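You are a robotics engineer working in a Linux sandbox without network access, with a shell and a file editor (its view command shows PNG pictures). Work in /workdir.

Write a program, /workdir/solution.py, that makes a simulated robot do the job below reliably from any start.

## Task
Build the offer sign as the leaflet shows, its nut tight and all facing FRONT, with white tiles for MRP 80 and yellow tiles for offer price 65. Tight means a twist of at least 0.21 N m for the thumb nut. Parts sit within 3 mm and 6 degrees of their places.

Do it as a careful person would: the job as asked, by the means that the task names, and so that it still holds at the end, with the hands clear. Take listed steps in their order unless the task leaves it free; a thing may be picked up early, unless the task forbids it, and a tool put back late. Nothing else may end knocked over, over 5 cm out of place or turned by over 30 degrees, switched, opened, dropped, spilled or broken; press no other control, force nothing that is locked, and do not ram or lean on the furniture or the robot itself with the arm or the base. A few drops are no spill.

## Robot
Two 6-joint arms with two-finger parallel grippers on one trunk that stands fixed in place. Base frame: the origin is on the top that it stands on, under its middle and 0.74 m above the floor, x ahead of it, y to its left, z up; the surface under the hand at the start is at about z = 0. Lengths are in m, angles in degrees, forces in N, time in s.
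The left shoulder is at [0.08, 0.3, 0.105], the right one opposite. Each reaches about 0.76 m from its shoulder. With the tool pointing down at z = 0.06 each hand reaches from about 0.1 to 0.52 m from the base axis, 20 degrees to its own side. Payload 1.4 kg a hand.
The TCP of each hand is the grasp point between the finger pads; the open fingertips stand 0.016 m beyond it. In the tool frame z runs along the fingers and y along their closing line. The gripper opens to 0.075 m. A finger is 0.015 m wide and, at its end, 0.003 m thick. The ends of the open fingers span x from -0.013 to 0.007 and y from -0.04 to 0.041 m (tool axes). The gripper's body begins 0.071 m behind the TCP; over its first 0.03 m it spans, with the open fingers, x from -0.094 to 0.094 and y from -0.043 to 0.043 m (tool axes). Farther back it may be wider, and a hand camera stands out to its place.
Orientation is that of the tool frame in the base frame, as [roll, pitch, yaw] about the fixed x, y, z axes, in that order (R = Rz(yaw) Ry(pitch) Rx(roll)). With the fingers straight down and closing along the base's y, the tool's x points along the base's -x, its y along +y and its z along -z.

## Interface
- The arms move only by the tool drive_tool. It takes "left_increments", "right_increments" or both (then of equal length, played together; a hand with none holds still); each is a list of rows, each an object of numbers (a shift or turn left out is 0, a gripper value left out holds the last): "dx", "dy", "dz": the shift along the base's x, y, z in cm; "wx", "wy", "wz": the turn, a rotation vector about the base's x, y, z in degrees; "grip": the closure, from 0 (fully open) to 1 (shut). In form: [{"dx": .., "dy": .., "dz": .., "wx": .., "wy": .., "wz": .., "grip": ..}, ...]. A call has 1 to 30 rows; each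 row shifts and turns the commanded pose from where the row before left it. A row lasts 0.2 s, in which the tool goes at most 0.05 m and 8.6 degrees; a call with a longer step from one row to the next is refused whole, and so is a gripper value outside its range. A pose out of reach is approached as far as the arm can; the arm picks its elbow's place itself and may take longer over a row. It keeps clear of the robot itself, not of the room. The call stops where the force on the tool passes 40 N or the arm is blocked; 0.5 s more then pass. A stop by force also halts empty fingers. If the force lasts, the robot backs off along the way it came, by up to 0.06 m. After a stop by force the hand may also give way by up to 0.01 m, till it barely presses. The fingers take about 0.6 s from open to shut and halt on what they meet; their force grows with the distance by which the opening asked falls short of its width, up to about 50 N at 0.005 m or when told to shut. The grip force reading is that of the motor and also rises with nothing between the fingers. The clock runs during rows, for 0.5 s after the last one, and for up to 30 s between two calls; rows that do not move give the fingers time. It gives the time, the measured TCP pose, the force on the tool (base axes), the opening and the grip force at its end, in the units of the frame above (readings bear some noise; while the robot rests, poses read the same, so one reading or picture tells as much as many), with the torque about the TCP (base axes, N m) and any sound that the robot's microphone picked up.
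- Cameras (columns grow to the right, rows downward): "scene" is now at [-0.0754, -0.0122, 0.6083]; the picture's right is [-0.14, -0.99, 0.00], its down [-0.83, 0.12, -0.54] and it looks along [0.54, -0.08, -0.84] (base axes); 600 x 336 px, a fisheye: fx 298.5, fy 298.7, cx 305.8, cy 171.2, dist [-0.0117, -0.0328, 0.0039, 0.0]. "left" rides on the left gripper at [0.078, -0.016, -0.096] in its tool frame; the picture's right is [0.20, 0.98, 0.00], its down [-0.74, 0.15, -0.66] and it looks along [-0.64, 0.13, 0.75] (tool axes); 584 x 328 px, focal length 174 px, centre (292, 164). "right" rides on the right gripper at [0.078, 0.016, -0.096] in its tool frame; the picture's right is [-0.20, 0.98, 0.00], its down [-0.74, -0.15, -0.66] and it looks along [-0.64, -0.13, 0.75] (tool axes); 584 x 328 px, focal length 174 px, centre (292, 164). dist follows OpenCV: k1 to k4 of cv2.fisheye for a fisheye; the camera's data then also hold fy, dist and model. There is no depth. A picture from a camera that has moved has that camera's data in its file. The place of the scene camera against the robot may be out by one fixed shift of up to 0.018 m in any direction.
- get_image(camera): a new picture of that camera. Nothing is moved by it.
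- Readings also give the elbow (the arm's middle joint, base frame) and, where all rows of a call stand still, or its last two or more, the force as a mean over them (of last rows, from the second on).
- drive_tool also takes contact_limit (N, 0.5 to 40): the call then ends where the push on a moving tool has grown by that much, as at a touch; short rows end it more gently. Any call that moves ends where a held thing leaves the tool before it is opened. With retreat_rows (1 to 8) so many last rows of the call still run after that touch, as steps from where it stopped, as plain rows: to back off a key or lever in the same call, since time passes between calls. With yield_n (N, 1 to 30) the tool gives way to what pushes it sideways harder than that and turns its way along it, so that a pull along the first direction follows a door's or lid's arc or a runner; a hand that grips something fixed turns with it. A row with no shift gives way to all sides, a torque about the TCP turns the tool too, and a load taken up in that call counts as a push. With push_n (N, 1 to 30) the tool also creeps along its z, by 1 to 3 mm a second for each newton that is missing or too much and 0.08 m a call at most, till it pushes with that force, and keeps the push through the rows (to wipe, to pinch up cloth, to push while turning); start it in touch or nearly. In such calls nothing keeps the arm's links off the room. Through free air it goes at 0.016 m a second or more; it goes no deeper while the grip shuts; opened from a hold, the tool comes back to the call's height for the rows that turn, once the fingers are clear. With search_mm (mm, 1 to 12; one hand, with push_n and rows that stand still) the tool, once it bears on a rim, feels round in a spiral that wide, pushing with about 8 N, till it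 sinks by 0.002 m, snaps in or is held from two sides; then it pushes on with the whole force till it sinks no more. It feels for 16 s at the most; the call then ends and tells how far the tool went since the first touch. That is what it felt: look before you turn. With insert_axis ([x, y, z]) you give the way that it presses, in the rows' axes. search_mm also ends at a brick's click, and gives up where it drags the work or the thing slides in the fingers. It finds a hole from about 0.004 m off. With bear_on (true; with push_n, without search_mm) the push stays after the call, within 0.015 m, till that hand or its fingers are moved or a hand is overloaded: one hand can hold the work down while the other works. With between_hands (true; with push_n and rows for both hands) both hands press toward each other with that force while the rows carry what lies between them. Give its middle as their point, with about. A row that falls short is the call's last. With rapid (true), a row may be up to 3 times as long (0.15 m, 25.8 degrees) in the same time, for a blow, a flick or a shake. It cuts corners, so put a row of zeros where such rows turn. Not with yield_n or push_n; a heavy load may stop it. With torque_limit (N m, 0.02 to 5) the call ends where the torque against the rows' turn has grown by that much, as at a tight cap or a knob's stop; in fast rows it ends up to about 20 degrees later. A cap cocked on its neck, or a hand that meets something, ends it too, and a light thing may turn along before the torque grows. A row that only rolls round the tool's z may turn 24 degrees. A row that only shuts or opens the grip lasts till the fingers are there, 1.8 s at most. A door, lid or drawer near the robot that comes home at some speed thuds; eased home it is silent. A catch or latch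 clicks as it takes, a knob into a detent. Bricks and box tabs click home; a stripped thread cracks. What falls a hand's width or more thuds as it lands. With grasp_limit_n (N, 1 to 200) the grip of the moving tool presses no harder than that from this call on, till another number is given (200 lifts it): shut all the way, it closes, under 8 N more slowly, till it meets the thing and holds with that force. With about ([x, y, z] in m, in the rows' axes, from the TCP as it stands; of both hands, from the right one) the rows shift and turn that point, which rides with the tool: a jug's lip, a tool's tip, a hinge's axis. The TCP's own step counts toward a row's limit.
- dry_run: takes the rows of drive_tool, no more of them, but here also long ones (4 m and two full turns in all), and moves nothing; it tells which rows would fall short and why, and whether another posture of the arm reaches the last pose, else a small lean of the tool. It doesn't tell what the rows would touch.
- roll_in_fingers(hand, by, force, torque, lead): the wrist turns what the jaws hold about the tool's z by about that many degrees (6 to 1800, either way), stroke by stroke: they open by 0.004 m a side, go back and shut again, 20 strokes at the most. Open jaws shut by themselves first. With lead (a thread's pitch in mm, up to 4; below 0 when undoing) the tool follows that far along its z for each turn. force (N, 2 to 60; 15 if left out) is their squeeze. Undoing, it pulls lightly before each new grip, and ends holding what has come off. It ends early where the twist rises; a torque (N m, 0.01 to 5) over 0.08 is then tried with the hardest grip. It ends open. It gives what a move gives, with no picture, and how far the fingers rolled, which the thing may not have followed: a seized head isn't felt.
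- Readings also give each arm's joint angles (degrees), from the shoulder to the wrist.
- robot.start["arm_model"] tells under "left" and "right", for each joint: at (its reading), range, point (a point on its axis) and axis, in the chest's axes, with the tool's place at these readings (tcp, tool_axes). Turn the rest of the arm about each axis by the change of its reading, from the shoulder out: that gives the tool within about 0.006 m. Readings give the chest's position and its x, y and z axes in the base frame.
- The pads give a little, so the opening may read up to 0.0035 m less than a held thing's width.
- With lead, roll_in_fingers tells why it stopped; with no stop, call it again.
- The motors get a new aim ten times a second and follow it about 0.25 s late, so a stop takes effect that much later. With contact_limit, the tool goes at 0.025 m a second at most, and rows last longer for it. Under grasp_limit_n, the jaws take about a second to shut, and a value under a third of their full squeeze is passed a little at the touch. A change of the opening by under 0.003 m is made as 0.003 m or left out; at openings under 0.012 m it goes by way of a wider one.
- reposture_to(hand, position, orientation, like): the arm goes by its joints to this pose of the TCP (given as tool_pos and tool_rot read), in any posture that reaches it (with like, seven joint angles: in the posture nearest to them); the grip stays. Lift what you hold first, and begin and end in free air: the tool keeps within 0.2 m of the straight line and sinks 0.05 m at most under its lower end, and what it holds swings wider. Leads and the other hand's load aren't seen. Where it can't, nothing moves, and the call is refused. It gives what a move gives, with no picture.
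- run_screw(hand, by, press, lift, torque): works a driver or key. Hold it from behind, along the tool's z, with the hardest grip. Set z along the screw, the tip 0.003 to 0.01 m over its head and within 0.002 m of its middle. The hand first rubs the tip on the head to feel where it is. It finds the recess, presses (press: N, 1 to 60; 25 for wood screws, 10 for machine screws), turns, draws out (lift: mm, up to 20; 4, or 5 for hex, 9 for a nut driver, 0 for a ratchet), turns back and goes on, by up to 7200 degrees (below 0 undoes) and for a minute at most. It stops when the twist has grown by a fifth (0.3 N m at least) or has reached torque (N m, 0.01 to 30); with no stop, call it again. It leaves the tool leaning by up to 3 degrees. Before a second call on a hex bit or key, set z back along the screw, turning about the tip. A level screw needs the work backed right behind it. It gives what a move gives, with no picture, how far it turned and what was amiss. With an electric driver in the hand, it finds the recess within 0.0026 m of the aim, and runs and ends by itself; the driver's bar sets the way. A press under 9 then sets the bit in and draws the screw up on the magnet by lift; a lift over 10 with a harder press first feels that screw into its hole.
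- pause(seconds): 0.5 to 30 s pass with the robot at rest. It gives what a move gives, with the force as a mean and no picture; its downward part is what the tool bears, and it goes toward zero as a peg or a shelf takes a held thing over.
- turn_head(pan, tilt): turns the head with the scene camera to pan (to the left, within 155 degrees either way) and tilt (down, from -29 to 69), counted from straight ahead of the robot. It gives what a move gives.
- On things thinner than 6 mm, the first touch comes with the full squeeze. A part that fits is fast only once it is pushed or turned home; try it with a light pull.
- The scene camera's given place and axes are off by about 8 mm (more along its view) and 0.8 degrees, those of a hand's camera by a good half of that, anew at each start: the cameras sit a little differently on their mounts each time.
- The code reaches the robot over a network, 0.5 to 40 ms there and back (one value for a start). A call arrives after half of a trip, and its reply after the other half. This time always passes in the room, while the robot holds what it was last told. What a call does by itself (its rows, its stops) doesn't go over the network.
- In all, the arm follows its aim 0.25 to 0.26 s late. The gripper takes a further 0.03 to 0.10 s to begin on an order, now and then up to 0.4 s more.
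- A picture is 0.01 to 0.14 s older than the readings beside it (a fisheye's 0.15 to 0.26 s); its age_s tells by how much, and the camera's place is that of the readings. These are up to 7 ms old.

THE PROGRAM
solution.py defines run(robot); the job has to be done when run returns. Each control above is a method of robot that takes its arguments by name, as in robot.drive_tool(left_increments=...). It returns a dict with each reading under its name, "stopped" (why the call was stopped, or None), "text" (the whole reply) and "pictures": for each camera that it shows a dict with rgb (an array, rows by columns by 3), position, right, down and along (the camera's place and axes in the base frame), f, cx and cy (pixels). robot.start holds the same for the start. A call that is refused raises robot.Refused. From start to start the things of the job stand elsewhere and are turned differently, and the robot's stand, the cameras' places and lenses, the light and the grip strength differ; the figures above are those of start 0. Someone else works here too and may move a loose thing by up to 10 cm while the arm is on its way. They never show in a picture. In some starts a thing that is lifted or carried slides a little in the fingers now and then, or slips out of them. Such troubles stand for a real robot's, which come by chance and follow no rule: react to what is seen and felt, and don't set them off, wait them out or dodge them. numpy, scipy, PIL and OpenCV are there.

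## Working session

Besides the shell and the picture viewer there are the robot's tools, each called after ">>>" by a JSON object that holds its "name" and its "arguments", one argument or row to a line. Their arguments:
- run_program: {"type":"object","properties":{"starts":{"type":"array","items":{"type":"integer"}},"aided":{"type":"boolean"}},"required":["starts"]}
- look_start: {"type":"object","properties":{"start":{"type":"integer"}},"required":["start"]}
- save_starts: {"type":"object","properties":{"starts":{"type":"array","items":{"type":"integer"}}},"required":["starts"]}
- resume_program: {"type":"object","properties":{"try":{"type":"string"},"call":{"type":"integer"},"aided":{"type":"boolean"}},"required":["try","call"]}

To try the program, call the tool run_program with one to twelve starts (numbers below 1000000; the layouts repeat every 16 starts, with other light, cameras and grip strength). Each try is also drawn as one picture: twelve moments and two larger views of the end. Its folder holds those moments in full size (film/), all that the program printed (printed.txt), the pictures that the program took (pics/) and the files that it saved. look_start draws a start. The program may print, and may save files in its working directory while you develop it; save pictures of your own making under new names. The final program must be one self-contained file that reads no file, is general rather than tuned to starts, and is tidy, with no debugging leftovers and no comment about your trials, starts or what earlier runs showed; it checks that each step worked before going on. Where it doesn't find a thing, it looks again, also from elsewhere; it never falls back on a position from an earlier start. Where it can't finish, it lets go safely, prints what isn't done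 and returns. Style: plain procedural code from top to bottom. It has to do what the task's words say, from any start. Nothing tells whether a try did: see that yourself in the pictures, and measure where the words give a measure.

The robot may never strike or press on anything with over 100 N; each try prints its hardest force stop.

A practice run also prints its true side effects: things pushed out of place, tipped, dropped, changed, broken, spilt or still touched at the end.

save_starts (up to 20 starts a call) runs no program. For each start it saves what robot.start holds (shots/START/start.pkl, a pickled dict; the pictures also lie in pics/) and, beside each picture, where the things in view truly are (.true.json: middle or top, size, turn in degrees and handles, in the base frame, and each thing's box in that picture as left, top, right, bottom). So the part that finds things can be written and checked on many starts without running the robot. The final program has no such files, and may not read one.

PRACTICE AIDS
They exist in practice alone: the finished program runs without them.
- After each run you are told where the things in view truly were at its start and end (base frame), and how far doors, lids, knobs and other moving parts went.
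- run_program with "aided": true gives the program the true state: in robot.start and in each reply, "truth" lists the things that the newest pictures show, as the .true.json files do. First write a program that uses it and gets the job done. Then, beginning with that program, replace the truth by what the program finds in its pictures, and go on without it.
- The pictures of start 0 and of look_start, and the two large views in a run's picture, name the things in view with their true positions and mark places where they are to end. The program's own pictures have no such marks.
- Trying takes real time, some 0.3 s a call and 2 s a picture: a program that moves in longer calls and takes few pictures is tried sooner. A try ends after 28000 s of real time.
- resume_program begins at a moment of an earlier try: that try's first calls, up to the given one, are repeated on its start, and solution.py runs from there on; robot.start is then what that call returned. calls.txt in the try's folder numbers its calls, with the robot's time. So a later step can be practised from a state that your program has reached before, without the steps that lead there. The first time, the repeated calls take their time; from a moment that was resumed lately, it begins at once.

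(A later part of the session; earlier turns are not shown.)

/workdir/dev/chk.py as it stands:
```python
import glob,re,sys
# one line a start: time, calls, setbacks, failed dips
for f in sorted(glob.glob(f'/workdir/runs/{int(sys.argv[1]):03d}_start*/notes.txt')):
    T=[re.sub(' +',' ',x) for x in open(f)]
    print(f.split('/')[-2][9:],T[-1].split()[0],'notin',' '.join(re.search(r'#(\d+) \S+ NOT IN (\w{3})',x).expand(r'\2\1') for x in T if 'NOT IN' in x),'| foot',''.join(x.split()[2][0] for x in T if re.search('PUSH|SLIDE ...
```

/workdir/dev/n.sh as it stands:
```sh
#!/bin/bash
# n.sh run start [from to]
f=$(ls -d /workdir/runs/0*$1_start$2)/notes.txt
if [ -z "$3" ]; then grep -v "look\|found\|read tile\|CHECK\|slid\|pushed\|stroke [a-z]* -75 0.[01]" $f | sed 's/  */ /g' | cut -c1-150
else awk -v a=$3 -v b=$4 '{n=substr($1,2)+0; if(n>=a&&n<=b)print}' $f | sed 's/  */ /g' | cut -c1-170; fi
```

>>> {"name": "run_program", "arguments": {
  "starts": [109,110,111,112,113,114,115,116,117,118,119,120],
  "aided": true
}}

```text
start 109: the program ran to its end; ended at 1083 s after 685 calls; force stops 0; side effects: none; picture: runs/040_start109/film.png
truly, at the start (base frame, m): sign foot middle [0.21, 0.008, 0.068], turned -59.0 degrees; sign column middle [0.455, 0.366, 0.035], turned -69.0 degrees; price rail middle [0.485, -0.129, 0.017], turned -92.0 degrees; zero tile middle [0.29, -0.14, 0.037], turned -90.0 degrees; eight tile middle [0.29, -0.24, 0.037], turned -90.0 degrees; five tile middle [0.36, -0.14, 0.037], turned -90.0 degrees; six tile middle [0.36, -0.19, 0.037], turned -90.0 degrees; header board middle [0.385, 0.275, 0.071], turned 0.0 degrees; thumb nut middle [0.399, 0.13, 0.008], turned 32.0 degrees; seven tile middle [0.36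, -0.24, 0.037], turned -90.0 degrees; three tile middle [0.29, -0.19, 0.037], turned -90.0 degrees; rose soap carton middle [0.421, 0.51, 0.043], turned -93.0 degrees; moth ball carton middle [0.343, 0.51, 0.037], turned -89.0 degrees; oats carton middle [0.395, -0.525, 0.02], turned -87.0 degrees; flush block carton middle [0.499, 0.51, 0.035], turned -88.0 degrees; air freshener carton middle [0.265, 0.51, 0.039], turned -86.0 degrees
truly, at the end (base frame, m): sign foot middle [0.175, 0.033, 0.068], turned -71.0 degrees; sign column middle [0.175, 0.032, 0.051], turned -139.0 degrees; price rail middle [0.175, 0.032, 0.103], turned -71.0 degrees; zero tile middle [0.158, 0.082, 0.135], turned -71.0 degrees; eight tile middle [0.144, 0.121, 0.135], turned -71.0 degrees; five tile middle [0.206, -0.056, 0.135], turned -71.0 degrees; six tile middle [0.192, -0.017, 0.135], turned -71.0 degrees; header board middle [0.175, 0.032, 0.169], turned -71.0 degrees; thumb nut middle [0.175, 0.033, 0.128], turned -41.0 degrees; moth ball carton middle [0.343, 0.51, 0.037], turned -89.0 degrees; air freshener carton middle [0.265, 0.51, 0.039], turned -86.0 degrees; rose soap carton middle [0.421, 0.51, 0.043], turned -93.0 degrees; salt carton middle [0.295, -0.525, 0.018], turned -94.0 degrees; moth ball carton middle [0.343, 0.605, 0.037], turned -93.0 degrees; oats carton middle [0.395, -0.525, 0.02], turned -87.0 degrees; rose soap carton middle [0.421, 0.605, 0.043], turned -88.0 degrees
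truly, parts that move: brown carton left wall turns from 90 (shut) to 0 (open) degrees: 2 at the start, 2 to 2 on the way, 2 at the end; brown carton left top flap turns from 90 (shut) to 0 (open) degrees: 0 at the start, 0 to 0 on the way, 0 at the end; brown carton left bottom flap turns from 90 (shut) to 0 (open) degrees: 0 at the start, 0 to 0 on the way, 0 at the end
The nut is tight: the wrist reads 0.52 N m.
The sign is built.

start 110: the program ran to its end; ended at 1296 s after 799 calls; force stops 0; side effects: none; picture: runs/040_start110/film.png
truly, at the start (base frame, m): sign foot middle [0.342, -0.166, 0.068], turned 14.0 degrees; sign column middle [0.25, -0.051, 0.035], turned 130.0 degrees; price rail middle [0.176, -0.196, 0.017], turned -94.0 degrees; zero tile middle [0.29, -0.29, 0.037], turned -90.0 degrees; eight tile middle [0.29, -0.39, 0.037], turned -90.0 degrees; five tile middle [0.36, -0.29, 0.037], turned -90.0 degrees; six tile middle [0.36, -0.34, 0.037], turned -90.0 degrees; header board middle [0.385, 0.125, 0.071], turned 0.0 degrees; thumb nut middle [0.319, 0.024, 0.008], turned -134.0 degrees; rose soap carton middle [0.421, 0.36, 0.043], turned -93.0 degrees; moth ball carton middle [0.343, 0.36, 0.037], turned -89.0 degrees; seven tile middle [0.36, -0.39, 0.037], turned -90.0 degrees; three tile middle [0.29, -0.34, 0.037], turned -90.0 degrees; flush block carton middle [0.499, 0.36, 0.035], turned -88.0 degrees; air freshener carton middle [0.265, 0.36, 0.039], turned -86.0 degrees; rose soap carton middle [0.421, 0.455, 0.043], turned -88.0 degrees
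truly, at the end (base frame, m): sign foot middle [0.182, -0.074, 0.068], turned -76.0 degrees; sign column middle [0.182, -0.074, 0.051], turned 171.0 degrees; price rail middle [0.181, -0.074, 0.103], turned -77.0 degrees; zero tile middle [0.168, -0.023, 0.135], turned -77.0 degrees; eight tile middle [0.16, 0.017, 0.135], turned -77.0 degrees; five tile middle [0.202, -0.165, 0.135], turned -76.0 degrees; six tile middle [0.193, -0.124, 0.135], turned -77.0 degrees; header board middle [0.181, -0.074, 0.169], turned -77.0 degrees; thumb nut middle [0.182, -0.074, 0.128], turned -128.0 degrees; moth ball carton middle [0.343, 0.455, 0.037], turned -93.0 degrees; rose soap carton middle [0.421, 0.455, 0.043], turned -88.0 degrees; air freshener carton middle [0.265, 0.455, 0.039], turned -89.0 degrees; seven tile middle [0.36, -0.39, 0.037], turned -90.0 degrees; moth ball carton middle [0.343, 0.36, 0.037], turned -89.0 degrees; rose soap carton middle [0.421, 0.36, 0.043], turned -93.0 degrees; air freshener carton middle [0.265, 0.36, 0.039], turned -86.0 degrees
The nut is tight: the wrist reads 0.58 N m.
The sign is built.

start 111: the program ran to its end; ended at 1081 s after 683 calls; force stops 0; side effects: none; picture: runs/040_start111/film.png
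truly, at the start (base frame, m): sign foot middle [0.279, -0.18, 0.068], turned -78.0 degrees; sign column middle [0.238, 0.014, 0.035], turned 146.0 degrees; price rail middle [0.433, -0.106, 0.017], turned 99.0 degrees; zero tile middle [0.29, -0.34, 0.037], turned -90.0 degrees; eight tile middle [0.29, -0.44, 0.037], turned -90.0 degrees; five tile middle [0.36, -0.34, 0.037], turned -90.0 degrees; six tile middle [0.36, -0.39, 0.037], turned -90.0 degrees; header board middle [0.385, 0.075, 0.071], turned 0.0 degrees; thumb nut middle [0.332, -0.022, 0.008], turned 7.0 degrees; rose soap carton middle [0.421, 0.31, 0.043], turned -93.0 degrees; moth ball carton middle [0.343, 0.31, 0.037], turned -89.0 degrees; flush block carton middle [0.499, 0.31, 0.035], turned -88.0 degrees; rose soap carton middle [0.421, 0.405, 0.043], turned -88.0 degrees; moth ball carton middle [0.343, 0.405, 0.037], turned -93.0 degrees; air freshener carton middle [0.265, 0.31, 0.039], turned -86.0 degrees; three tile middle [0.29, -0.39, 0.037], turned -90.0 degrees
truly, at the end (base frame, m): sign foot middle [0.299, -0.167, 0.068], turned 17.0 degrees; sign column middle [0.3, -0.167, 0.051], turned 105.0 degrees; price rail middle [0.298, -0.168, 0.103], turned 17.0 degrees; zero tile middle [0.248, -0.184, 0.135], turned 17.0 degrees; eight tile middle [0.208, -0.197, 0.135], turned 17.0 degrees; five tile middle [0.388, -0.141, 0.135], turned 17.0 degrees; six tile middle [0.349, -0.153, 0.135], turned 17.0 degrees; header board middle [0.299, -0.169, 0.169], turned 17.0 degrees; thumb nut middle [0.299, -0.167, 0.128], turned -7.0 degrees; seven tile middle [0.36, -0.44, 0.037], turned -90.0 degrees; three tile middle [0.29, -0.39, 0.037], turned -90.0 degrees; moth ball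 carton middle [0.343, 0.405, 0.037], turned -93.0 degrees; air freshener carton middle [0.265, 0.405, 0.039], turned -89.0 degrees; rose soap carton middle [0.421, 0.405, 0.043], turned -88.0 degrees; moth ball carton middle [0.343, 0.31, 0.037], turned -89.0 degrees; air freshener carton middle [0.265, 0.31, 0.039], turned -86.0 degrees
The nut is tight: the wrist reads 0.55 N m.
The sign is built.

start 112: the program ran to its end; ended at 1105 s after 726 calls; force stops 0; side effects: none; picture: runs/040_start112/film.png
truly, at the start (base frame, m): sign foot middle [0.274, -0.118, 0.068], turned -17.0 degrees; sign column middle [0.416, 0.25, 0.035], turned -88.0 degrees; price rail middle [0.453, -0.142, 0.017], turned 114.0 degrees; zero tile middle [0.29, -0.29, 0.037], turned -90.0 degrees; eight tile middle [0.29, -0.39, 0.037], turned -90.0 degrees; five tile middle [0.36, -0.29, 0.037], turned -90.0 degrees; six tile middle [0.36, -0.34, 0.037], turned -90.0 degrees; header board middle [0.385, 0.125, 0.071], turned 0.0 degrees; thumb nut middle [0.319, 0.044, 0.008], turned 93.0 degrees; rose soap carton middle [0.421, 0.36, 0.043], turned -93.0 degrees; moth ball carton middle [0.343, 0.36, 0.037], turned -89.0 degrees; seven tile middle [0.36, -0.39, 0.037], turned -90.0 degrees; three tile middle [0.29, -0.34, 0.037], turned -90.0 degrees; flush block carton middle [0.499, 0.36, 0.035], turned -88.0 degrees; air freshener carton middle [0.265, 0.36, 0.039], turned -86.0 degrees; rose soap carton middle [0.421, 0.455, 0.043], turned -88.0 degrees
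truly, at the end (base frame, m): sign foot middle [0.223, -0.112, 0.068], turned -93.0 degrees; sign column middle [0.224, -0.113, 0.051], turned -154.0 degrees; price rail middle [0.224, -0.112, 0.103], turned -94.0 degrees; zero tile middle [0.227, -0.06, 0.135], turned -94.0 degrees; eight tile middle [0.23, -0.018, 0.135], turned -94.0 degrees; five tile middle [0.217, -0.205, 0.135], turned -94.0 degrees; six tile middle [0.221, -0.163, 0.135], turned -94.0 degrees; header board middle [0.223, -0.112, 0.169], turned -94.0 degrees; thumb nut middle [0.223, -0.112, 0.128], turned 109.0 degrees; moth ball carton middle [0.343, 0.455, 0.037], turned -93.0 degrees; air freshener carton middle [0.265, 0.455, 0.039], turned -89.0 degrees; rose soap carton middle [0.421, 0.455, 0.043], turned -88.0 degrees; seven tile middle [0.36, -0.39, 0.037], turned -90.0 degrees; moth ball carton middle [0.343, 0.36, 0.037], turned -89.0 degrees; air freshener carton middle [0.265, 0.36, 0.039], turned -86.0 degrees; rose soap carton middle [0.421, 0.36, 0.043], turned -93.0 degrees
Setback: the rail slipped out
The nut is tight: the wrist reads 0.58 N m.
The sign is built.

start 113: the program ran to its end; ended at 969 s after 625 calls; force stops 0; side effects: none; picture: runs/040_start113/film.png
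truly, at the start (base frame, m): sign foot middle [0.305, -0.068, 0.068], turned -108.0 degrees; sign column middle [0.139, 0.004, 0.035], turned -60.0 degrees; price rail middle [0.415, -0.065, 0.017], turned -89.0 degrees; zero tile middle [0.24, -0.24, 0.037], turned -90.0 degrees; eight tile middle [0.24, -0.34, 0.037], turned -90.0 degrees; five tile middle [0.31, -0.24, 0.037], turned -90.0 degrees; six tile middle [0.31, -0.29, 0.037], turned -90.0 degrees; header board middle [0.335, 0.175, 0.071], turned 0.0 degrees; thumb nut middle [0.187, 0.066, 0.008], turned 92.0 degrees; seven tile middle [0.31, -0.34, 0.037], turned -90.0 degrees; rose soap carton middle [0.371, 0.41, 0.043], turned -93.0 degrees; flush block carton middle [0.449, 0.41, 0.035], turned -88.0 degrees; three tile middle [0.24, -0.29, 0.037], turned -90.0 degrees; moth ball carton middle [0.293, 0.41, 0.037], turned -89.0 degrees; rose soap carton middle [0.371, 0.505, 0.043], turned -88.0 degrees; flush block carton middle [0.449, 0.505, 0.035], turned -92.0 degrees
truly, at the end (base frame, m): sign foot middle [0.244, -0.08, 0.068], turned -107.0 degrees; sign column middle [0.245, -0.08, 0.051], turned -76.0 degrees; price rail middle [0.245, -0.08, 0.103], turned -108.0 degrees; zero tile middle [0.261, -0.03, 0.135], turned -108.0 degrees; eight tile middle [0.273, 0.009, 0.135], turned -108.0 degrees; five tile middle [0.216, -0.169, 0.135], turned -108.0 degrees; six tile middle [0.229, -0.129, 0.135], turned -107.0 degrees; header board middle [0.245, -0.08, 0.169], turned -108.0 degrees; thumb nut middle [0.244, -0.08, 0.128], turned 46.0 degrees; rose soap carton middle [0.371, 0.505, 0.043], turned -88.0 degrees; rose soap carton middle [0.371, 0.41, 0.043], turned -93.0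 degrees; moth ball carton middle [0.293, 0.505, 0.037], turned -93.0 degrees; moth ball carton middle [0.293, 0.41, 0.037], turned -89.0 degrees; flush block carton middle [0.449, 0.505, 0.035], turned -92.0 degrees; air freshener carton middle [0.215, 0.505, 0.039], turned -89.0 degrees; flush block carton middle [0.449, 0.41, 0.035], turned -88.0 degrees
The nut is tight: the wrist reads 0.57 N m.
The sign is built.

start 114: the program ran to its end; ended at 1064 s after 650 calls; force stops 0; side effects: none; picture: runs/040_start114/film.png
truly, at the start (base frame, m): sign foot middle [0.148, -0.109, 0.068], turned 173.0 degrees; sign column middle [0.248, 0.017, 0.035], turned 75.0 degrees; price rail middle [0.432, -0.182, 0.017], turned -60.0 degrees; zero tile middle [0.24, -0.24, 0.037], turned -90.0 degrees; eight tile middle [0.24, -0.34, 0.037], turned -90.0 degrees; five tile middle [0.31, -0.24, 0.037], turned -90.0 degrees; six tile middle [0.31, -0.29, 0.037], turned -90.0 degrees; header board middle [0.335, 0.175, 0.071], turned 0.0 degrees; thumb nut middle [0.225, 0.076, 0.008], turned -129.0 degrees; seven tile middle [0.31, -0.34, 0.037], turned -90.0 degrees; rose soap carton middle [0.371, 0.41, 0.043], turned -93.0 degrees; flush block carton middle [0.449, 0.41, 0.035], turned -88.0 degrees; moth ball carton middle [0.293, 0.41, 0.037], turned -89.0 degrees; three tile middle [0.24, -0.29, 0.037], turned -90.0 degrees; rose soap carton middle [0.371, 0.505, 0.043], turned -88.0 degrees; air freshener carton middle [0.215, 0.41, 0.039], turned -86.0 degrees
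truly, at the end (base frame, m): sign foot middle [0.162, -0.099, 0.068], turned -126.0 degrees; sign column middle [0.163, -0.098, 0.051], turned 78.0 degrees; price rail middle [0.163, -0.1, 0.103], turned -126.0 degrees; zero tile middle [0.193, -0.057, 0.135], turned -126.0 degrees; eight tile middle [0.217, -0.023, 0.135], turned -126.0 degrees; five tile middle [0.107, -0.176, 0.135], turned -126.0 degrees; six tile middle [0.132, -0.143, 0.135], turned -126.0 degrees; header board middle [0.163, -0.099, 0.169], turned -126.0 degrees; thumb nut middle [0.162, -0.099, 0.128], turned 148.0 degrees; rose soap carton middle [0.371, 0.505, 0.043], turned -88.0 degrees; rose soap carton middle [0.371, 0.41, 0.043], turned -93.0 degrees; moth ball carton middle [0.293, 0.505, 0.037], turned -93.0 degrees; moth ball carton middle [0.293, 0.41, 0.037], turned -89.0 degrees; air freshener carton middle [0.215, 0.505, 0.039], turned -89.0 degrees; air freshener carton middle [0.215, 0.41, 0.039], turned -86.0 degrees; flush block carton middle [0.449, 0.505, 0.035], turned -92.0 degrees
Setback: the nut doesn't show where it was
The nut is tight: the wrist reads 0.56 N m.
The sign is built.

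start 115: the program ran to its end; ended at 1097 s after 685 calls; force stops 0; side effects: none; picture: runs/040_start115/film.png
truly, at the start (base frame, m): sign foot middle [0.165, -0.127, 0.068], turned -155.0 degrees; sign column middle [0.211, 0.199, 0.035], turned -171.0 degrees; price rail middle [0.363, -0.17, 0.017], turned -60.0 degrees; zero tile middle [0.19, -0.29, 0.037], turned -90.0 degrees; five tile middle [0.26, -0.29, 0.037], turned -90.0 degrees; six tile middle [0.26, -0.34, 0.037], turned -90.0 degrees; header board middle [0.285, 0.125, 0.071], turned 0.0 degrees; thumb nut middle [0.204, 0.059, 0.008], turned 94.0 degrees; flush block carton middle [0.399, 0.36, 0.035], turned -88.0 degrees; rose soap carton middle [0.321, 0.36, 0.043], turned -93.0 degrees; flush block carton middle [0.399, 0.455, 0.035], turned -92.0 degrees; moth ball carton middle [0.243, 0.36, 0.037], turned -89.0 degrees; seven tile middle [0.26, -0.39, 0.037], turned -90.0 degrees; rose soap carton middle [0.321, 0.455, 0.043], turned -88.0 degrees; leaflet middle [0.569, -0.156, 0.133], turned -89.0 degrees; three tile middle [0.19, -0.34, 0.037], turned -90.0 degrees
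truly, at the end (base frame, m): sign foot middle [0.157, -0.081, 0.068], turned -123.0 degrees; sign column middle [0.157, -0.081, 0.051], turned 111.0 degrees; price rail middle [0.157, -0.081, 0.103], turned -123.0 degrees; zero tile middle [0.186, -0.037, 0.135], turned -123.0 degrees; eight tile middle [0.208, -0.002, 0.135], turned -123.0 degrees; five tile middle [0.105, -0.158, 0.135], turned -123.0 degrees; six tile middle [0.128, -0.123, 0.135], turned -123.0 degrees; header board middle [0.157, -0.081, 0.169], turned -123.0 degrees; thumb nut middle [0.157, -0.081, 0.128], turned 13.0 degrees; rose soap carton middle [0.321, 0.455, 0.043], turned -88.0 degrees; flush block carton middle [0.399, 0.455, 0.035], turned -92.0 degrees; rose soap carton middle [0.321, 0.36, 0.043], turned -93.0 degrees; moth ball carton middle [0.243, 0.455, 0.037], turned -93.0 degrees; flush block carton middle [0.399, 0.36, 0.035], turned -88.0 degrees; seven tile middle [0.26, -0.39, 0.037], turned -90.0 degrees; moth ball carton middle [0.243, 0.36, 0.037], turned -89.0 degrees
The nut is tight: the wrist reads 0.57 N m.
The sign is built.

start 116: the program ran to its end; ended at 1078 s after 693 calls; force stops 0; side effects: none; picture: runs/040_start116/film.png
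truly, at the start (base frame, m): sign foot middle [0.25, -0.135, 0.068], turned 134.0 degrees; sign column middle [0.51, 0.203, 0.035], turned -158.0 degrees; price rail middle [0.474, -0.071, 0.017], turned 72.0 degrees; zero tile middle [0.29, -0.29, 0.037], turned -90.0 degrees; eight tile middle [0.29, -0.39, 0.037], turned -90.0 degrees; five tile middle [0.36, -0.29, 0.037], turned -90.0 degrees; six tile middle [0.36, -0.34, 0.037], turned -90.0 degrees; header board middle [0.385, 0.125, 0.071], turned 0.0 degrees; thumb nut middle [0.323, 0.01, 0.008], turned 81.0 degrees; rose soap carton middle [0.421, 0.36, 0.043], turned -93.0 degrees; moth ball carton middle [0.343, 0.36, 0.037], turned -89.0 degrees; seven tile middle [0.36, -0.39, 0.037], turned -90.0 degrees; three tile middle [0.29, -0.34, 0.037], turned -90.0 degrees; flush block carton middle [0.499, 0.36, 0.035], turned -88.0 degrees; air freshener carton middle [0.265, 0.36, 0.039], turned -86.0 degrees; rose soap carton middle [0.421, 0.455, 0.043], turned -88.0 degrees
truly, at the end (base frame, m): sign foot middle [0.238, -0.126, 0.068], turned -102.0 degrees; sign column middle [0.238, -0.127, 0.051], turned 168.0 degrees; price rail middle [0.238, -0.127, 0.103], turned -103.0 degrees; zero tile middle [0.249, -0.076, 0.135], turned -103.0 degrees; eight tile middle [0.259, -0.036, 0.135], turned -103.0 degrees; five tile middle [0.217, -0.218, 0.135], turned -103.0 degrees; six tile middle [0.227, -0.177, 0.135], turned -103.0 degrees; header board middle [0.238, -0.126, 0.169], turned -103.0 degrees; thumb nut middle [0.238, -0.126, 0.128], turned 128.0 degrees; moth ball carton middle [0.343, 0.455, 0.037], turned -93.0 degrees; rose soap carton middle [0.421, 0.455, 0.043], turned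 -88.0 degrees; air freshener carton middle [0.265, 0.455, 0.039], turned -89.0 degrees; seven tile middle [0.36, -0.39, 0.037], turned -90.0 degrees; moth ball carton middle [0.343, 0.36, 0.037], turned -89.0 degrees; rose soap carton middle [0.421, 0.36, 0.043], turned -93.0 degrees; air freshener carton middle [0.265, 0.36, 0.039], turned -86.0 degrees
The nut is tight: the wrist reads 0.52 N m.
The sign is built.

start 117: the program ran to its end; ended at 1291 s after 819 calls; force stops 0; side effects: none; picture: runs/040_start117/film.png
truly, at the start (base frame, m): sign foot middle [0.349, -0.065, 0.068], turned 176.0 degrees; sign column middle [0.349, 0.051, 0.035], turned 30.0 degrees; price rail middle [0.142, -0.099, 0.017], turned 107.0 degrees; zero tile middle [0.24, -0.19, 0.037], turned -90.0 degrees; eight tile middle [0.24, -0.29, 0.037], turned -90.0 degrees; five tile middle [0.31, -0.19, 0.037], turned -90.0 degrees; six tile middle [0.31, -0.24, 0.037], turned -90.0 degrees; header board middle [0.335, 0.222, 0.071], turned 0.0 degrees; thumb nut middle [0.244, 0.073, 0.008], turned 46.0 degrees; seven tile middle [0.31, -0.29, 0.037], turned -90.0 degrees; three tile middle [0.24, -0.24, 0.037], turned -90.0 degrees; rose soap carton middle [0.371, 0.46, 0.043], turned -93.0 degrees; flush block carton middle [0.449, 0.46, 0.035], turned -88.0 degrees; moth ball carton middle [0.293, 0.46, 0.037], turned -89.0 degrees; rose soap carton middle [0.371, 0.555, 0.043], turned -88.0 degrees; flush block carton middle [0.449, 0.555, 0.035], turned -92.0 degrees
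truly, at the end (base frame, m): sign foot middle [0.165, -0.062, 0.068], turned -123.0 degrees; sign column middle [0.165, -0.062, 0.051], turned -25.0 degrees; price rail middle [0.166, -0.062, 0.103], turned -123.0 degrees; zero tile middle [0.194, -0.018, 0.135], turned -123.0 degrees; eight tile middle [0.216, 0.017, 0.135], turned -123.0 degrees; five tile middle [0.114, -0.141, 0.135], turned -123.0 degrees; six tile middle [0.137, -0.106, 0.135], turned -123.0 degrees; header board middle [0.165, -0.062, 0.169], turned -123.0 degrees; thumb nut middle [0.165, -0.062, 0.128], turned -15.0 degrees; rose soap carton middle [0.371, 0.46, 0.043], turned -93.0 degrees; moth ball carton middle [0.293, 0.46, 0.037], turned -89.0 degrees; rose soap carton middle [0.371, 0.555, 0.043], turned -88.0 degrees; moth ball carton middle [0.293, 0.555, 0.037], turned -93.0 degrees; flush block carton middle [0.449, 0.46, 0.035], turned -88.0 degrees; air freshener carton middle [0.215, 0.46, 0.039], turned -86.0 degrees; oats carton middle [0.345, -0.575, 0.02], turned -87.0 degrees
truly, parts that move: brown carton left top flap turns from 90 (shut) to 0 (open) degrees: 0 at the start, 0 to 0 on the way, 0 at the end
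The nut is tight: the wrist reads 0.58 N m.
The sign is built.

start 118: the program ran to its end; ended at 1207 s after 776 calls; force stops 0; side effects: none; picture: runs/040_start118/film.png
truly, at the start (base frame, m): sign foot middle [0.286, 0.032, 0.068], turned -171.0 degrees; sign column middle [0.382, 0.36, 0.035], turned 127.0 degrees; price rail middle [0.283, -0.069, 0.017], turned -180.0 degrees; zero tile middle [0.19, -0.14, 0.037], turned -90.0 degrees; eight tile middle [0.19, -0.24, 0.037], turned -90.0 degrees; five tile middle [0.26, -0.14, 0.037], turned -90.0 degrees; six tile middle [0.26, -0.19, 0.037], turned -90.0 degrees; header board middle [0.285, 0.278, 0.071], turned 0.0 degrees; thumb nut middle [0.232, 0.19, 0.008], turned -90.0 degrees; seven tile middle [0.26, -0.24, 0.037], turned -90.0 degrees; flush block carton middle [0.399, 0.51, 0.035], turned -88.0 degrees; rose soap carton middle [0.321, 0.51, 0.043], turned -93.0 degrees; three tile middle [0.19, -0.19, 0.037], turned -90.0 degrees; oats carton middle [0.295, -0.525, 0.02], turned -87.0 degrees; moth ball carton middle [0.243, 0.51, 0.037], turned -89.0 degrees; salt carton middle [0.195, -0.525, 0.018], turned -94.0 degrees
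truly, at the end (base frame, m): sign foot middle [0.159, 0.047, 0.068], turned -65.0 degrees; sign column middle [0.159, 0.046, 0.051], turned 62.0 degrees; price rail middle [0.159, 0.048, 0.103], turned -65.0 degrees; zero tile middle [0.138, 0.095, 0.135], turned -65.0 degrees; eight tile middle [0.119, 0.132, 0.135], turned -65.0 degrees; five tile middle [0.199, -0.037, 0.135], turned -65.0 degrees; six tile middle [0.181, 0.001, 0.135], turned -65.0 degrees; header board middle [0.159, 0.047, 0.169], turned -65.0 degrees; thumb nut middle [0.159, 0.047, 0.128], turned -160.0 degrees; rose soap carton middle [0.321, 0.51, 0.043], turned -93.0 degrees; flush block carton middle [0.399, 0.51, 0.035], turned -88.0 degrees; oats carton middle [0.295, -0.525, 0.02], turned -87.0 degrees; moth ball carton middle [0.243, 0.51, 0.037], turned -89.0 degrees; rose soap carton middle [0.321, 0.605, 0.043], turned -88.0 degrees; flush block carton middle [0.399, 0.605, 0.035], turned -92.0 degrees; salt carton middle [0.195, -0.525, 0.018], turned -94.0 degrees
truly, parts that move: brown carton left top flap turns from 90 (shut) to 0 (open) degrees: 0 at the start, 0 to 0 on the way, 0 at the end; brown carton left wall turns from 90 (shut) to 0 (open) degrees: 2 at the start, 2 to 2 on the way, 2 at the end
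The nut is tight: the wrist reads 0.57 N m.
The sign is built.

start 119: the program ran to its end; ended at 154 s after 93 calls; force stops 0; side effects: none; picture: runs/040_start119/film.png
truly, at the start (base frame, m): sign foot middle [0.166, 0.052, 0.068], turned 90.0 degrees; sign column middle [0.382, -0.04, 0.035], turned -171.0 degrees; price rail middle [0.438, 0.038, 0.017], turned 92.0 degrees; zero tile middle [0.19, -0.14, 0.037], turned -90.0 degrees; eight tile middle [0.19, -0.24, 0.037], turned -90.0 degrees; five tile middle [0.26, -0.14, 0.037], turned -90.0 degrees; six tile middle [0.26, -0.19, 0.037], turned -90.0 degrees; header board middle [0.285, 0.278, 0.071], turned 0.0 degrees; thumb nut middle [0.287, 0.078, 0.008], turned -7.0 degrees; seven tile middle [0.26, -0.24, 0.037], turned -90.0 degrees; flush block carton middle [0.399, 0.51, 0.035], turned -88.0 degrees; rose soap carton middle [0.321, 0.51, 0.043], turned -93.0 degrees; three tile middle [0.19, -0.19, 0.037], turned -90.0 degrees; oats carton middle [0.295, -0.525, 0.02], turned -87.0 degrees; moth ball carton middle [0.243, 0.51, 0.037], turned -89.0 degrees; leaflet middle [0.571, -0.059, 0.133], turned -90.0 degrees
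truly, at the end (base frame, m): sign foot middle [0.166, 0.052, 0.068], turned 90.0 degrees; sign column middle [0.382, -0.04, 0.035], turned -171.0 degrees; price rail middle [0.438, 0.038, 0.017], turned 92.0 degrees; zero tile middle [0.19, -0.14, 0.037], turned -90.0 degrees; eight tile middle [0.19, -0.24, 0.037], turned -90.0 degrees; five tile middle [0.26, -0.14, 0.037], turned -90.0 degrees; six tile middle [0.26, -0.19, 0.037], turned -90.0 degrees; header board middle [0.285, 0.278, 0.071], turned 0.0 degrees; thumb nut middle [0.319, 0.116, 0.008], turned 10.0 degrees; rose soap carton middle [0.321, 0.51, 0.043], turned -93.0 degrees; flush block carton middle [0.399, 0.51, 0.035], turned -88.0 degrees; moth ball carton middle [0.243, 0.51, 0.037], turned -89.0 degrees; oats carton middle [0.295, -0.525, 0.02], turned -87.0 degrees; rose soap carton middle [0.321, 0.605, 0.043], turned -88.0 degrees; flush block carton middle [0.399, 0.605, 0.035], turned -92.0 degrees; salt carton middle [0.195, -0.525, 0.018], turned -94.0 degrees
truly, parts that move: brown carton left wall turns from 90 (shut) to 0 (open) degrees: 2 at the start, 2 to 2 on the way, 2 at the end; brown carton left top flap turns from 90 (shut) to 0 (open) degrees: 0 at the start, 0 to 0 on the way, 0 at the end
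Setback: the right arm finds no clear way
Setback: the right arm finds no clear way
Setback: the right arm finds no clear way
Setback: the right arm finds no clear way
Setback: the right arm finds no clear way
Setback: the right arm finds no clear way
Setback: the right arm finds no clear way
Setback: the right arm finds no clear way
Not done: column, rail, nut, white 8, white 0, yellow 6, yellow 5, header

start 120: the program ran to its end; ended at 1269 s after 819 calls; force stops 0; side effects: none; picture: runs/040_start120/film.png
truly, at the start (base frame, m): sign foot middle [0.283, 0.006, 0.068], turned 3.0 degrees; sign column middle [0.216, 0.131, 0.035], turned -20.0 degrees; price rail middle [0.465, -0.017, 0.017], turned 83.0 degrees; zero tile middle [0.29, -0.19, 0.037], turned -90.0 degrees; eight tile middle [0.29, -0.29, 0.037], turned -90.0 degrees; five tile middle [0.36, -0.19, 0.037], turned -90.0 degrees; six tile middle [0.36, -0.24, 0.037], turned -90.0 degrees; header board middle [0.385, 0.222, 0.071], turned 0.0 degrees; thumb nut middle [0.365, 0.159, 0.008], turned 111.0 degrees; seven tile middle [0.36, -0.29, 0.037], turned -90.0 degrees; three tile middle [0.29, -0.24, 0.037], turned -90.0 degrees; rose soap carton middle [0.421, 0.46, 0.043], turned -93.0 degrees; moth ball carton middle [0.343, 0.46, 0.037], turned -89.0 degrees; flush block carton middle [0.499, 0.46, 0.035], turned -88.0 degrees; air freshener carton middle [0.265, 0.46, 0.039], turned -86.0 degrees; rose soap carton middle [0.421, 0.555, 0.043], turned -88.0 degrees
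truly, at the end (base frame, m): sign foot middle [0.193, -0.046, 0.068], turned -111.0 degrees; sign column middle [0.193, -0.046, 0.051], turned -130.0 degrees; price rail middle [0.192, -0.047, 0.103], turned -111.0 degrees; zero tile middle [0.212, 0.002, 0.135], turned -111.0 degrees; eight tile middle [0.226, 0.041, 0.135], turned -111.0 degrees; five tile middle [0.159, -0.134, 0.135], turned -111.0 degrees; six tile middle [0.174, -0.095, 0.135], turned -111.0 degrees; header board middle [0.192, -0.047, 0.169], turned -111.0 degrees; thumb nut middle [0.193, -0.046, 0.128], turned -73.0 degrees; moth ball carton middle [0.343, 0.46, 0.037], turned -89.0 degrees; rose soap carton middle [0.421, 0.46, 0.043], turned -93.0 degrees; air freshener carton middle [0.265, 0.46, 0.039], turned -86.0 degrees; moth ball carton middle [0.343, 0.555, 0.037], turned -93.0 degrees; rose soap carton middle [0.421, 0.555, 0.043], turned -88.0 degrees; air freshener carton middle [0.265, 0.555, 0.039], turned -89.0 degrees; flush block carton middle [0.499, 0.46, 0.035], turned -88.0 degrees
truly, parts that move: brown carton left top flap turns from 90 (shut) to 0 (open) degrees: 0 at the start, 0 to 0 on the way, 0 at the end; brown carton left wall turns from 90 (shut) to 0 (open) degrees: 2 at the start, 2 to 2 on the way, 2 at the end
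The nut is tight: the wrist reads 0.57 N m.
The sign is built.
```

```bash
cd /workdir/dev && ./n.sh 40 119 0 200 | cut -c1-160 | tail -70; python chk.py 40; grep -h " trip " ../runs/040_*/notes.txt | awk '$5<2' 
```

```text
#50 100s lifted left F=[ 0.4 -0.3 -3.8] T=[-0.02, -0.05, 0.03] w=30.4
#50 100s trip left 23.1 18.1 357
#53 102s look left foot:0.33! rail:1.00 rack:0.92 stan:0.94 head:0.65 nut:1.00 colu:0.79
#59 106s look left foot:0.72 rail:0.97 rack:1.00 stan:0.92 head:0.71 nut:1.00
#59 106s set down nut err [ 0.5 0.5 -0. -0. ]
#59 106s trip left 18.4 36.7 358
#62 109s look scene rack:0.95 stan:0.80 foot:0.74 rail:0.97 nut:1.00 colu:1.00
#63 111s look scene rack:0.97 stan:0.86 foot:0.76 rail:0.97 nut:1.00 colu:0.98
#63 113s PUSH right [60.2 69.1 20. 0. 0. 0. ] [-16.4 -45. 0. -0. 0. -40. ]
#64 113s trip right 40 -21.9 233
#64 113s trip right 40 -21.9 233
#64 113s trip right 40 -21.9 233
#64 113s SETBACK the right arm finds no clear way 
#66 115s look scene rack:0.95 stan:0.80 foot:0.76 rail:0.97 nut:1.00 colu:1.00
#67 117s look scene rack:1.00 stan:0.80 foot:0.74 rail:0.97 nut:1.00 colu:1.00
#67 123s site 1 [186.6 47.8 0. 0. 0. -22.7] 1.83 3.91 []
#67 129s PUSH right [60.2 69.1 20. 0. 0. 0. ] [-16.4 -45. 0. 0. -0. -40. ]
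#68 130s trip right 40 -21.9 233
#68 130s trip right 40 -21.9 233
#68 130s trip right 40 -21.9 233
#68 130s SETBACK the right arm finds no clear way 
#70 132s look scene rack:1.00 stan:0.81 foot:0.76 rail:0.97 nut:1.00 colu:1.00
#71 134s look scene rack:0.97 stan:0.80 foot:0.75 rail:0.97 nut:1.00 colu:1.00
#71 141s site 970 [173.9 72.7 0. 0. 0. -15.2] 1.76 6.77 []
#71 143s site 1 [186.6 47.8 0. 0. 0. -22.7] 1.83 3.91 []
#71 149s PUSH right [60.2 69.1 20. 0. 0. 0. ] [-16.4 -45. -0. 0. 0. -40. ]
#72 150s trip right 40 -21.9 233
#72 150s trip right 40 -21.9 233
#72 150s trip right 40 -21.9 233
#72 150s SETBACK the right arm finds no clear way 
#74 152s look scene rack:1.00 stan:0.81 foot:0.76 rail:0.97 nut:1.00 colu:0.98
#75 154s look scene rack:0.92 stan:0.81 foot:0.76 rail:0.97 nut:1.00 colu:1.00
#75 161s site 1 [186.6 47.8 0. 0. 0. -22.7] 1.83 3.91 []
#75 165s PUSH right [60.2 69.1 20. 0. 0. 0. ] [-16.4 -45. -0. 0. -0. -40. ]
#76 166s trip right 40 -21.9 232
#76 166s trip right 40 -21.9 232
#76 166s trip right 40 -21.9 232
#76 166s SETBACK the right arm finds no clear way 
#78 167s look scene rack:1.00 stan:0.83 foot:0.76 rail:0.97 nut:1.00 colu:1.00
#79 169s look scene rack:0.97 stan:0.81 foot:0.75 rail:0.97 nut:1.00 colu:0.98
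#79 174s site 1 [186.6 47.8 0. 0. 0. -22.7] 1.83 3.91 []
#79 177s PUSH right [60.2 69.1 20. 0. 0. 0. ] [-16.4 -45. 0. 0. -0. -40. ]
#80 178s trip right 40 -21.9 232
#80 178s trip right 40 -21.9 232
#80 178s trip right 40 -21.9 232
#80 178s SETBACK the right arm finds no clear way 
#82 179s look scene rack:1.00 stan:0.81 foot:0.76 rail:0.97 nut:1.00 colu:1.00
#83 183s look scene rack:0.95 stan:0.79 foot:0.75 rail:0.97 nut:1.00 colu:1.00
#83 192s site 1 [186.6 47.8 0. 0. 0. -22.7] 1.83 3.91 []
#83 196s PUSH right [60.2 69.1 20. 0. 0. 0. ] [-16.4 -45. 0. 0. -0. -40. ]
#84 197s trip right 40 -21.9 232
#84 197s trip right 40 -21.9 232
#84 197s trip right 40 -21.9 232
#84 197s SETBACK the right arm finds no clear way 
#86 199s look scene rack:0.95 stan:0.79 foot:0.76 rail:0.97 nut:1.00 colu:1.00
#87 202s look scene rack:0.97 stan:0.83 foot:0.76 rail:0.97 nut:1.00 colu:0.98
#87 210s site 1 [186.6 47.8 0. 0. 0. -22.7] 1.83 3.91 []
#87 217s PUSH right [60.2 69.1 20. 0. 0. 0. ] [-16.4 -45. -0. 0. -0. -40. ]
#88 218s trip right 40 -21.9 232
#88 218s trip right 40 -21.9 232
#88 218s trip right 40 -21.9 232
#88 218s SETBACK the right arm finds no clear way 
#90 220s look scene rack:1.00 stan:0.84 foot:0.75 rail:0.97 nut:1.00 colu:1.00
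#91 223s look scene rack:0.97 stan:0.83 foot:0.74 rail:0.97 nut:1.00 colu:1.00
#91 229s site 1 [186.6 47.8 0. 0. 0. -22.7] 1.83 3.91 []
#91 234s PUSH right [60.2 69.1 20. 0. 0. 0. ] [-16.4 -45. 0. 0. -0. -40. ]
#92 235s trip right 40 -21.9 232
#92 235s trip right 40 -21.9 232
#92 235s trip right 40 -21.9 232
#92 235s SETBACK the right arm finds no clear way 
109 #683 notin  | foot SPSS | margins -0.00245
110 #797 notin col246 | foot PPPS | margins 0.977
111 #681 notin  | foot PPP | margins 1.0
112 #724 notin rai243 | foot PPS | margins 0.932
113 #623 notin col124 rai187 | foot S | margins 0.924
114 #648 notin  | foot PP | margins 0.59
115 #683 notin rai199 hea658 | foot PS | margins 0.304
116 #690 notin  | foot PPP | margins 0.933
117 #817 notin col283 | foot PPSPPS | margins 0.945
118 #774 notin rai296 | foot PPPPS | margins 0.565
119 #92 notin  | foot PPPPPPPP | margins 1.0
120 #817 notin  | foot PPPSP | margins 0.93
#159 198s trip left -3.98 21.2 492
```

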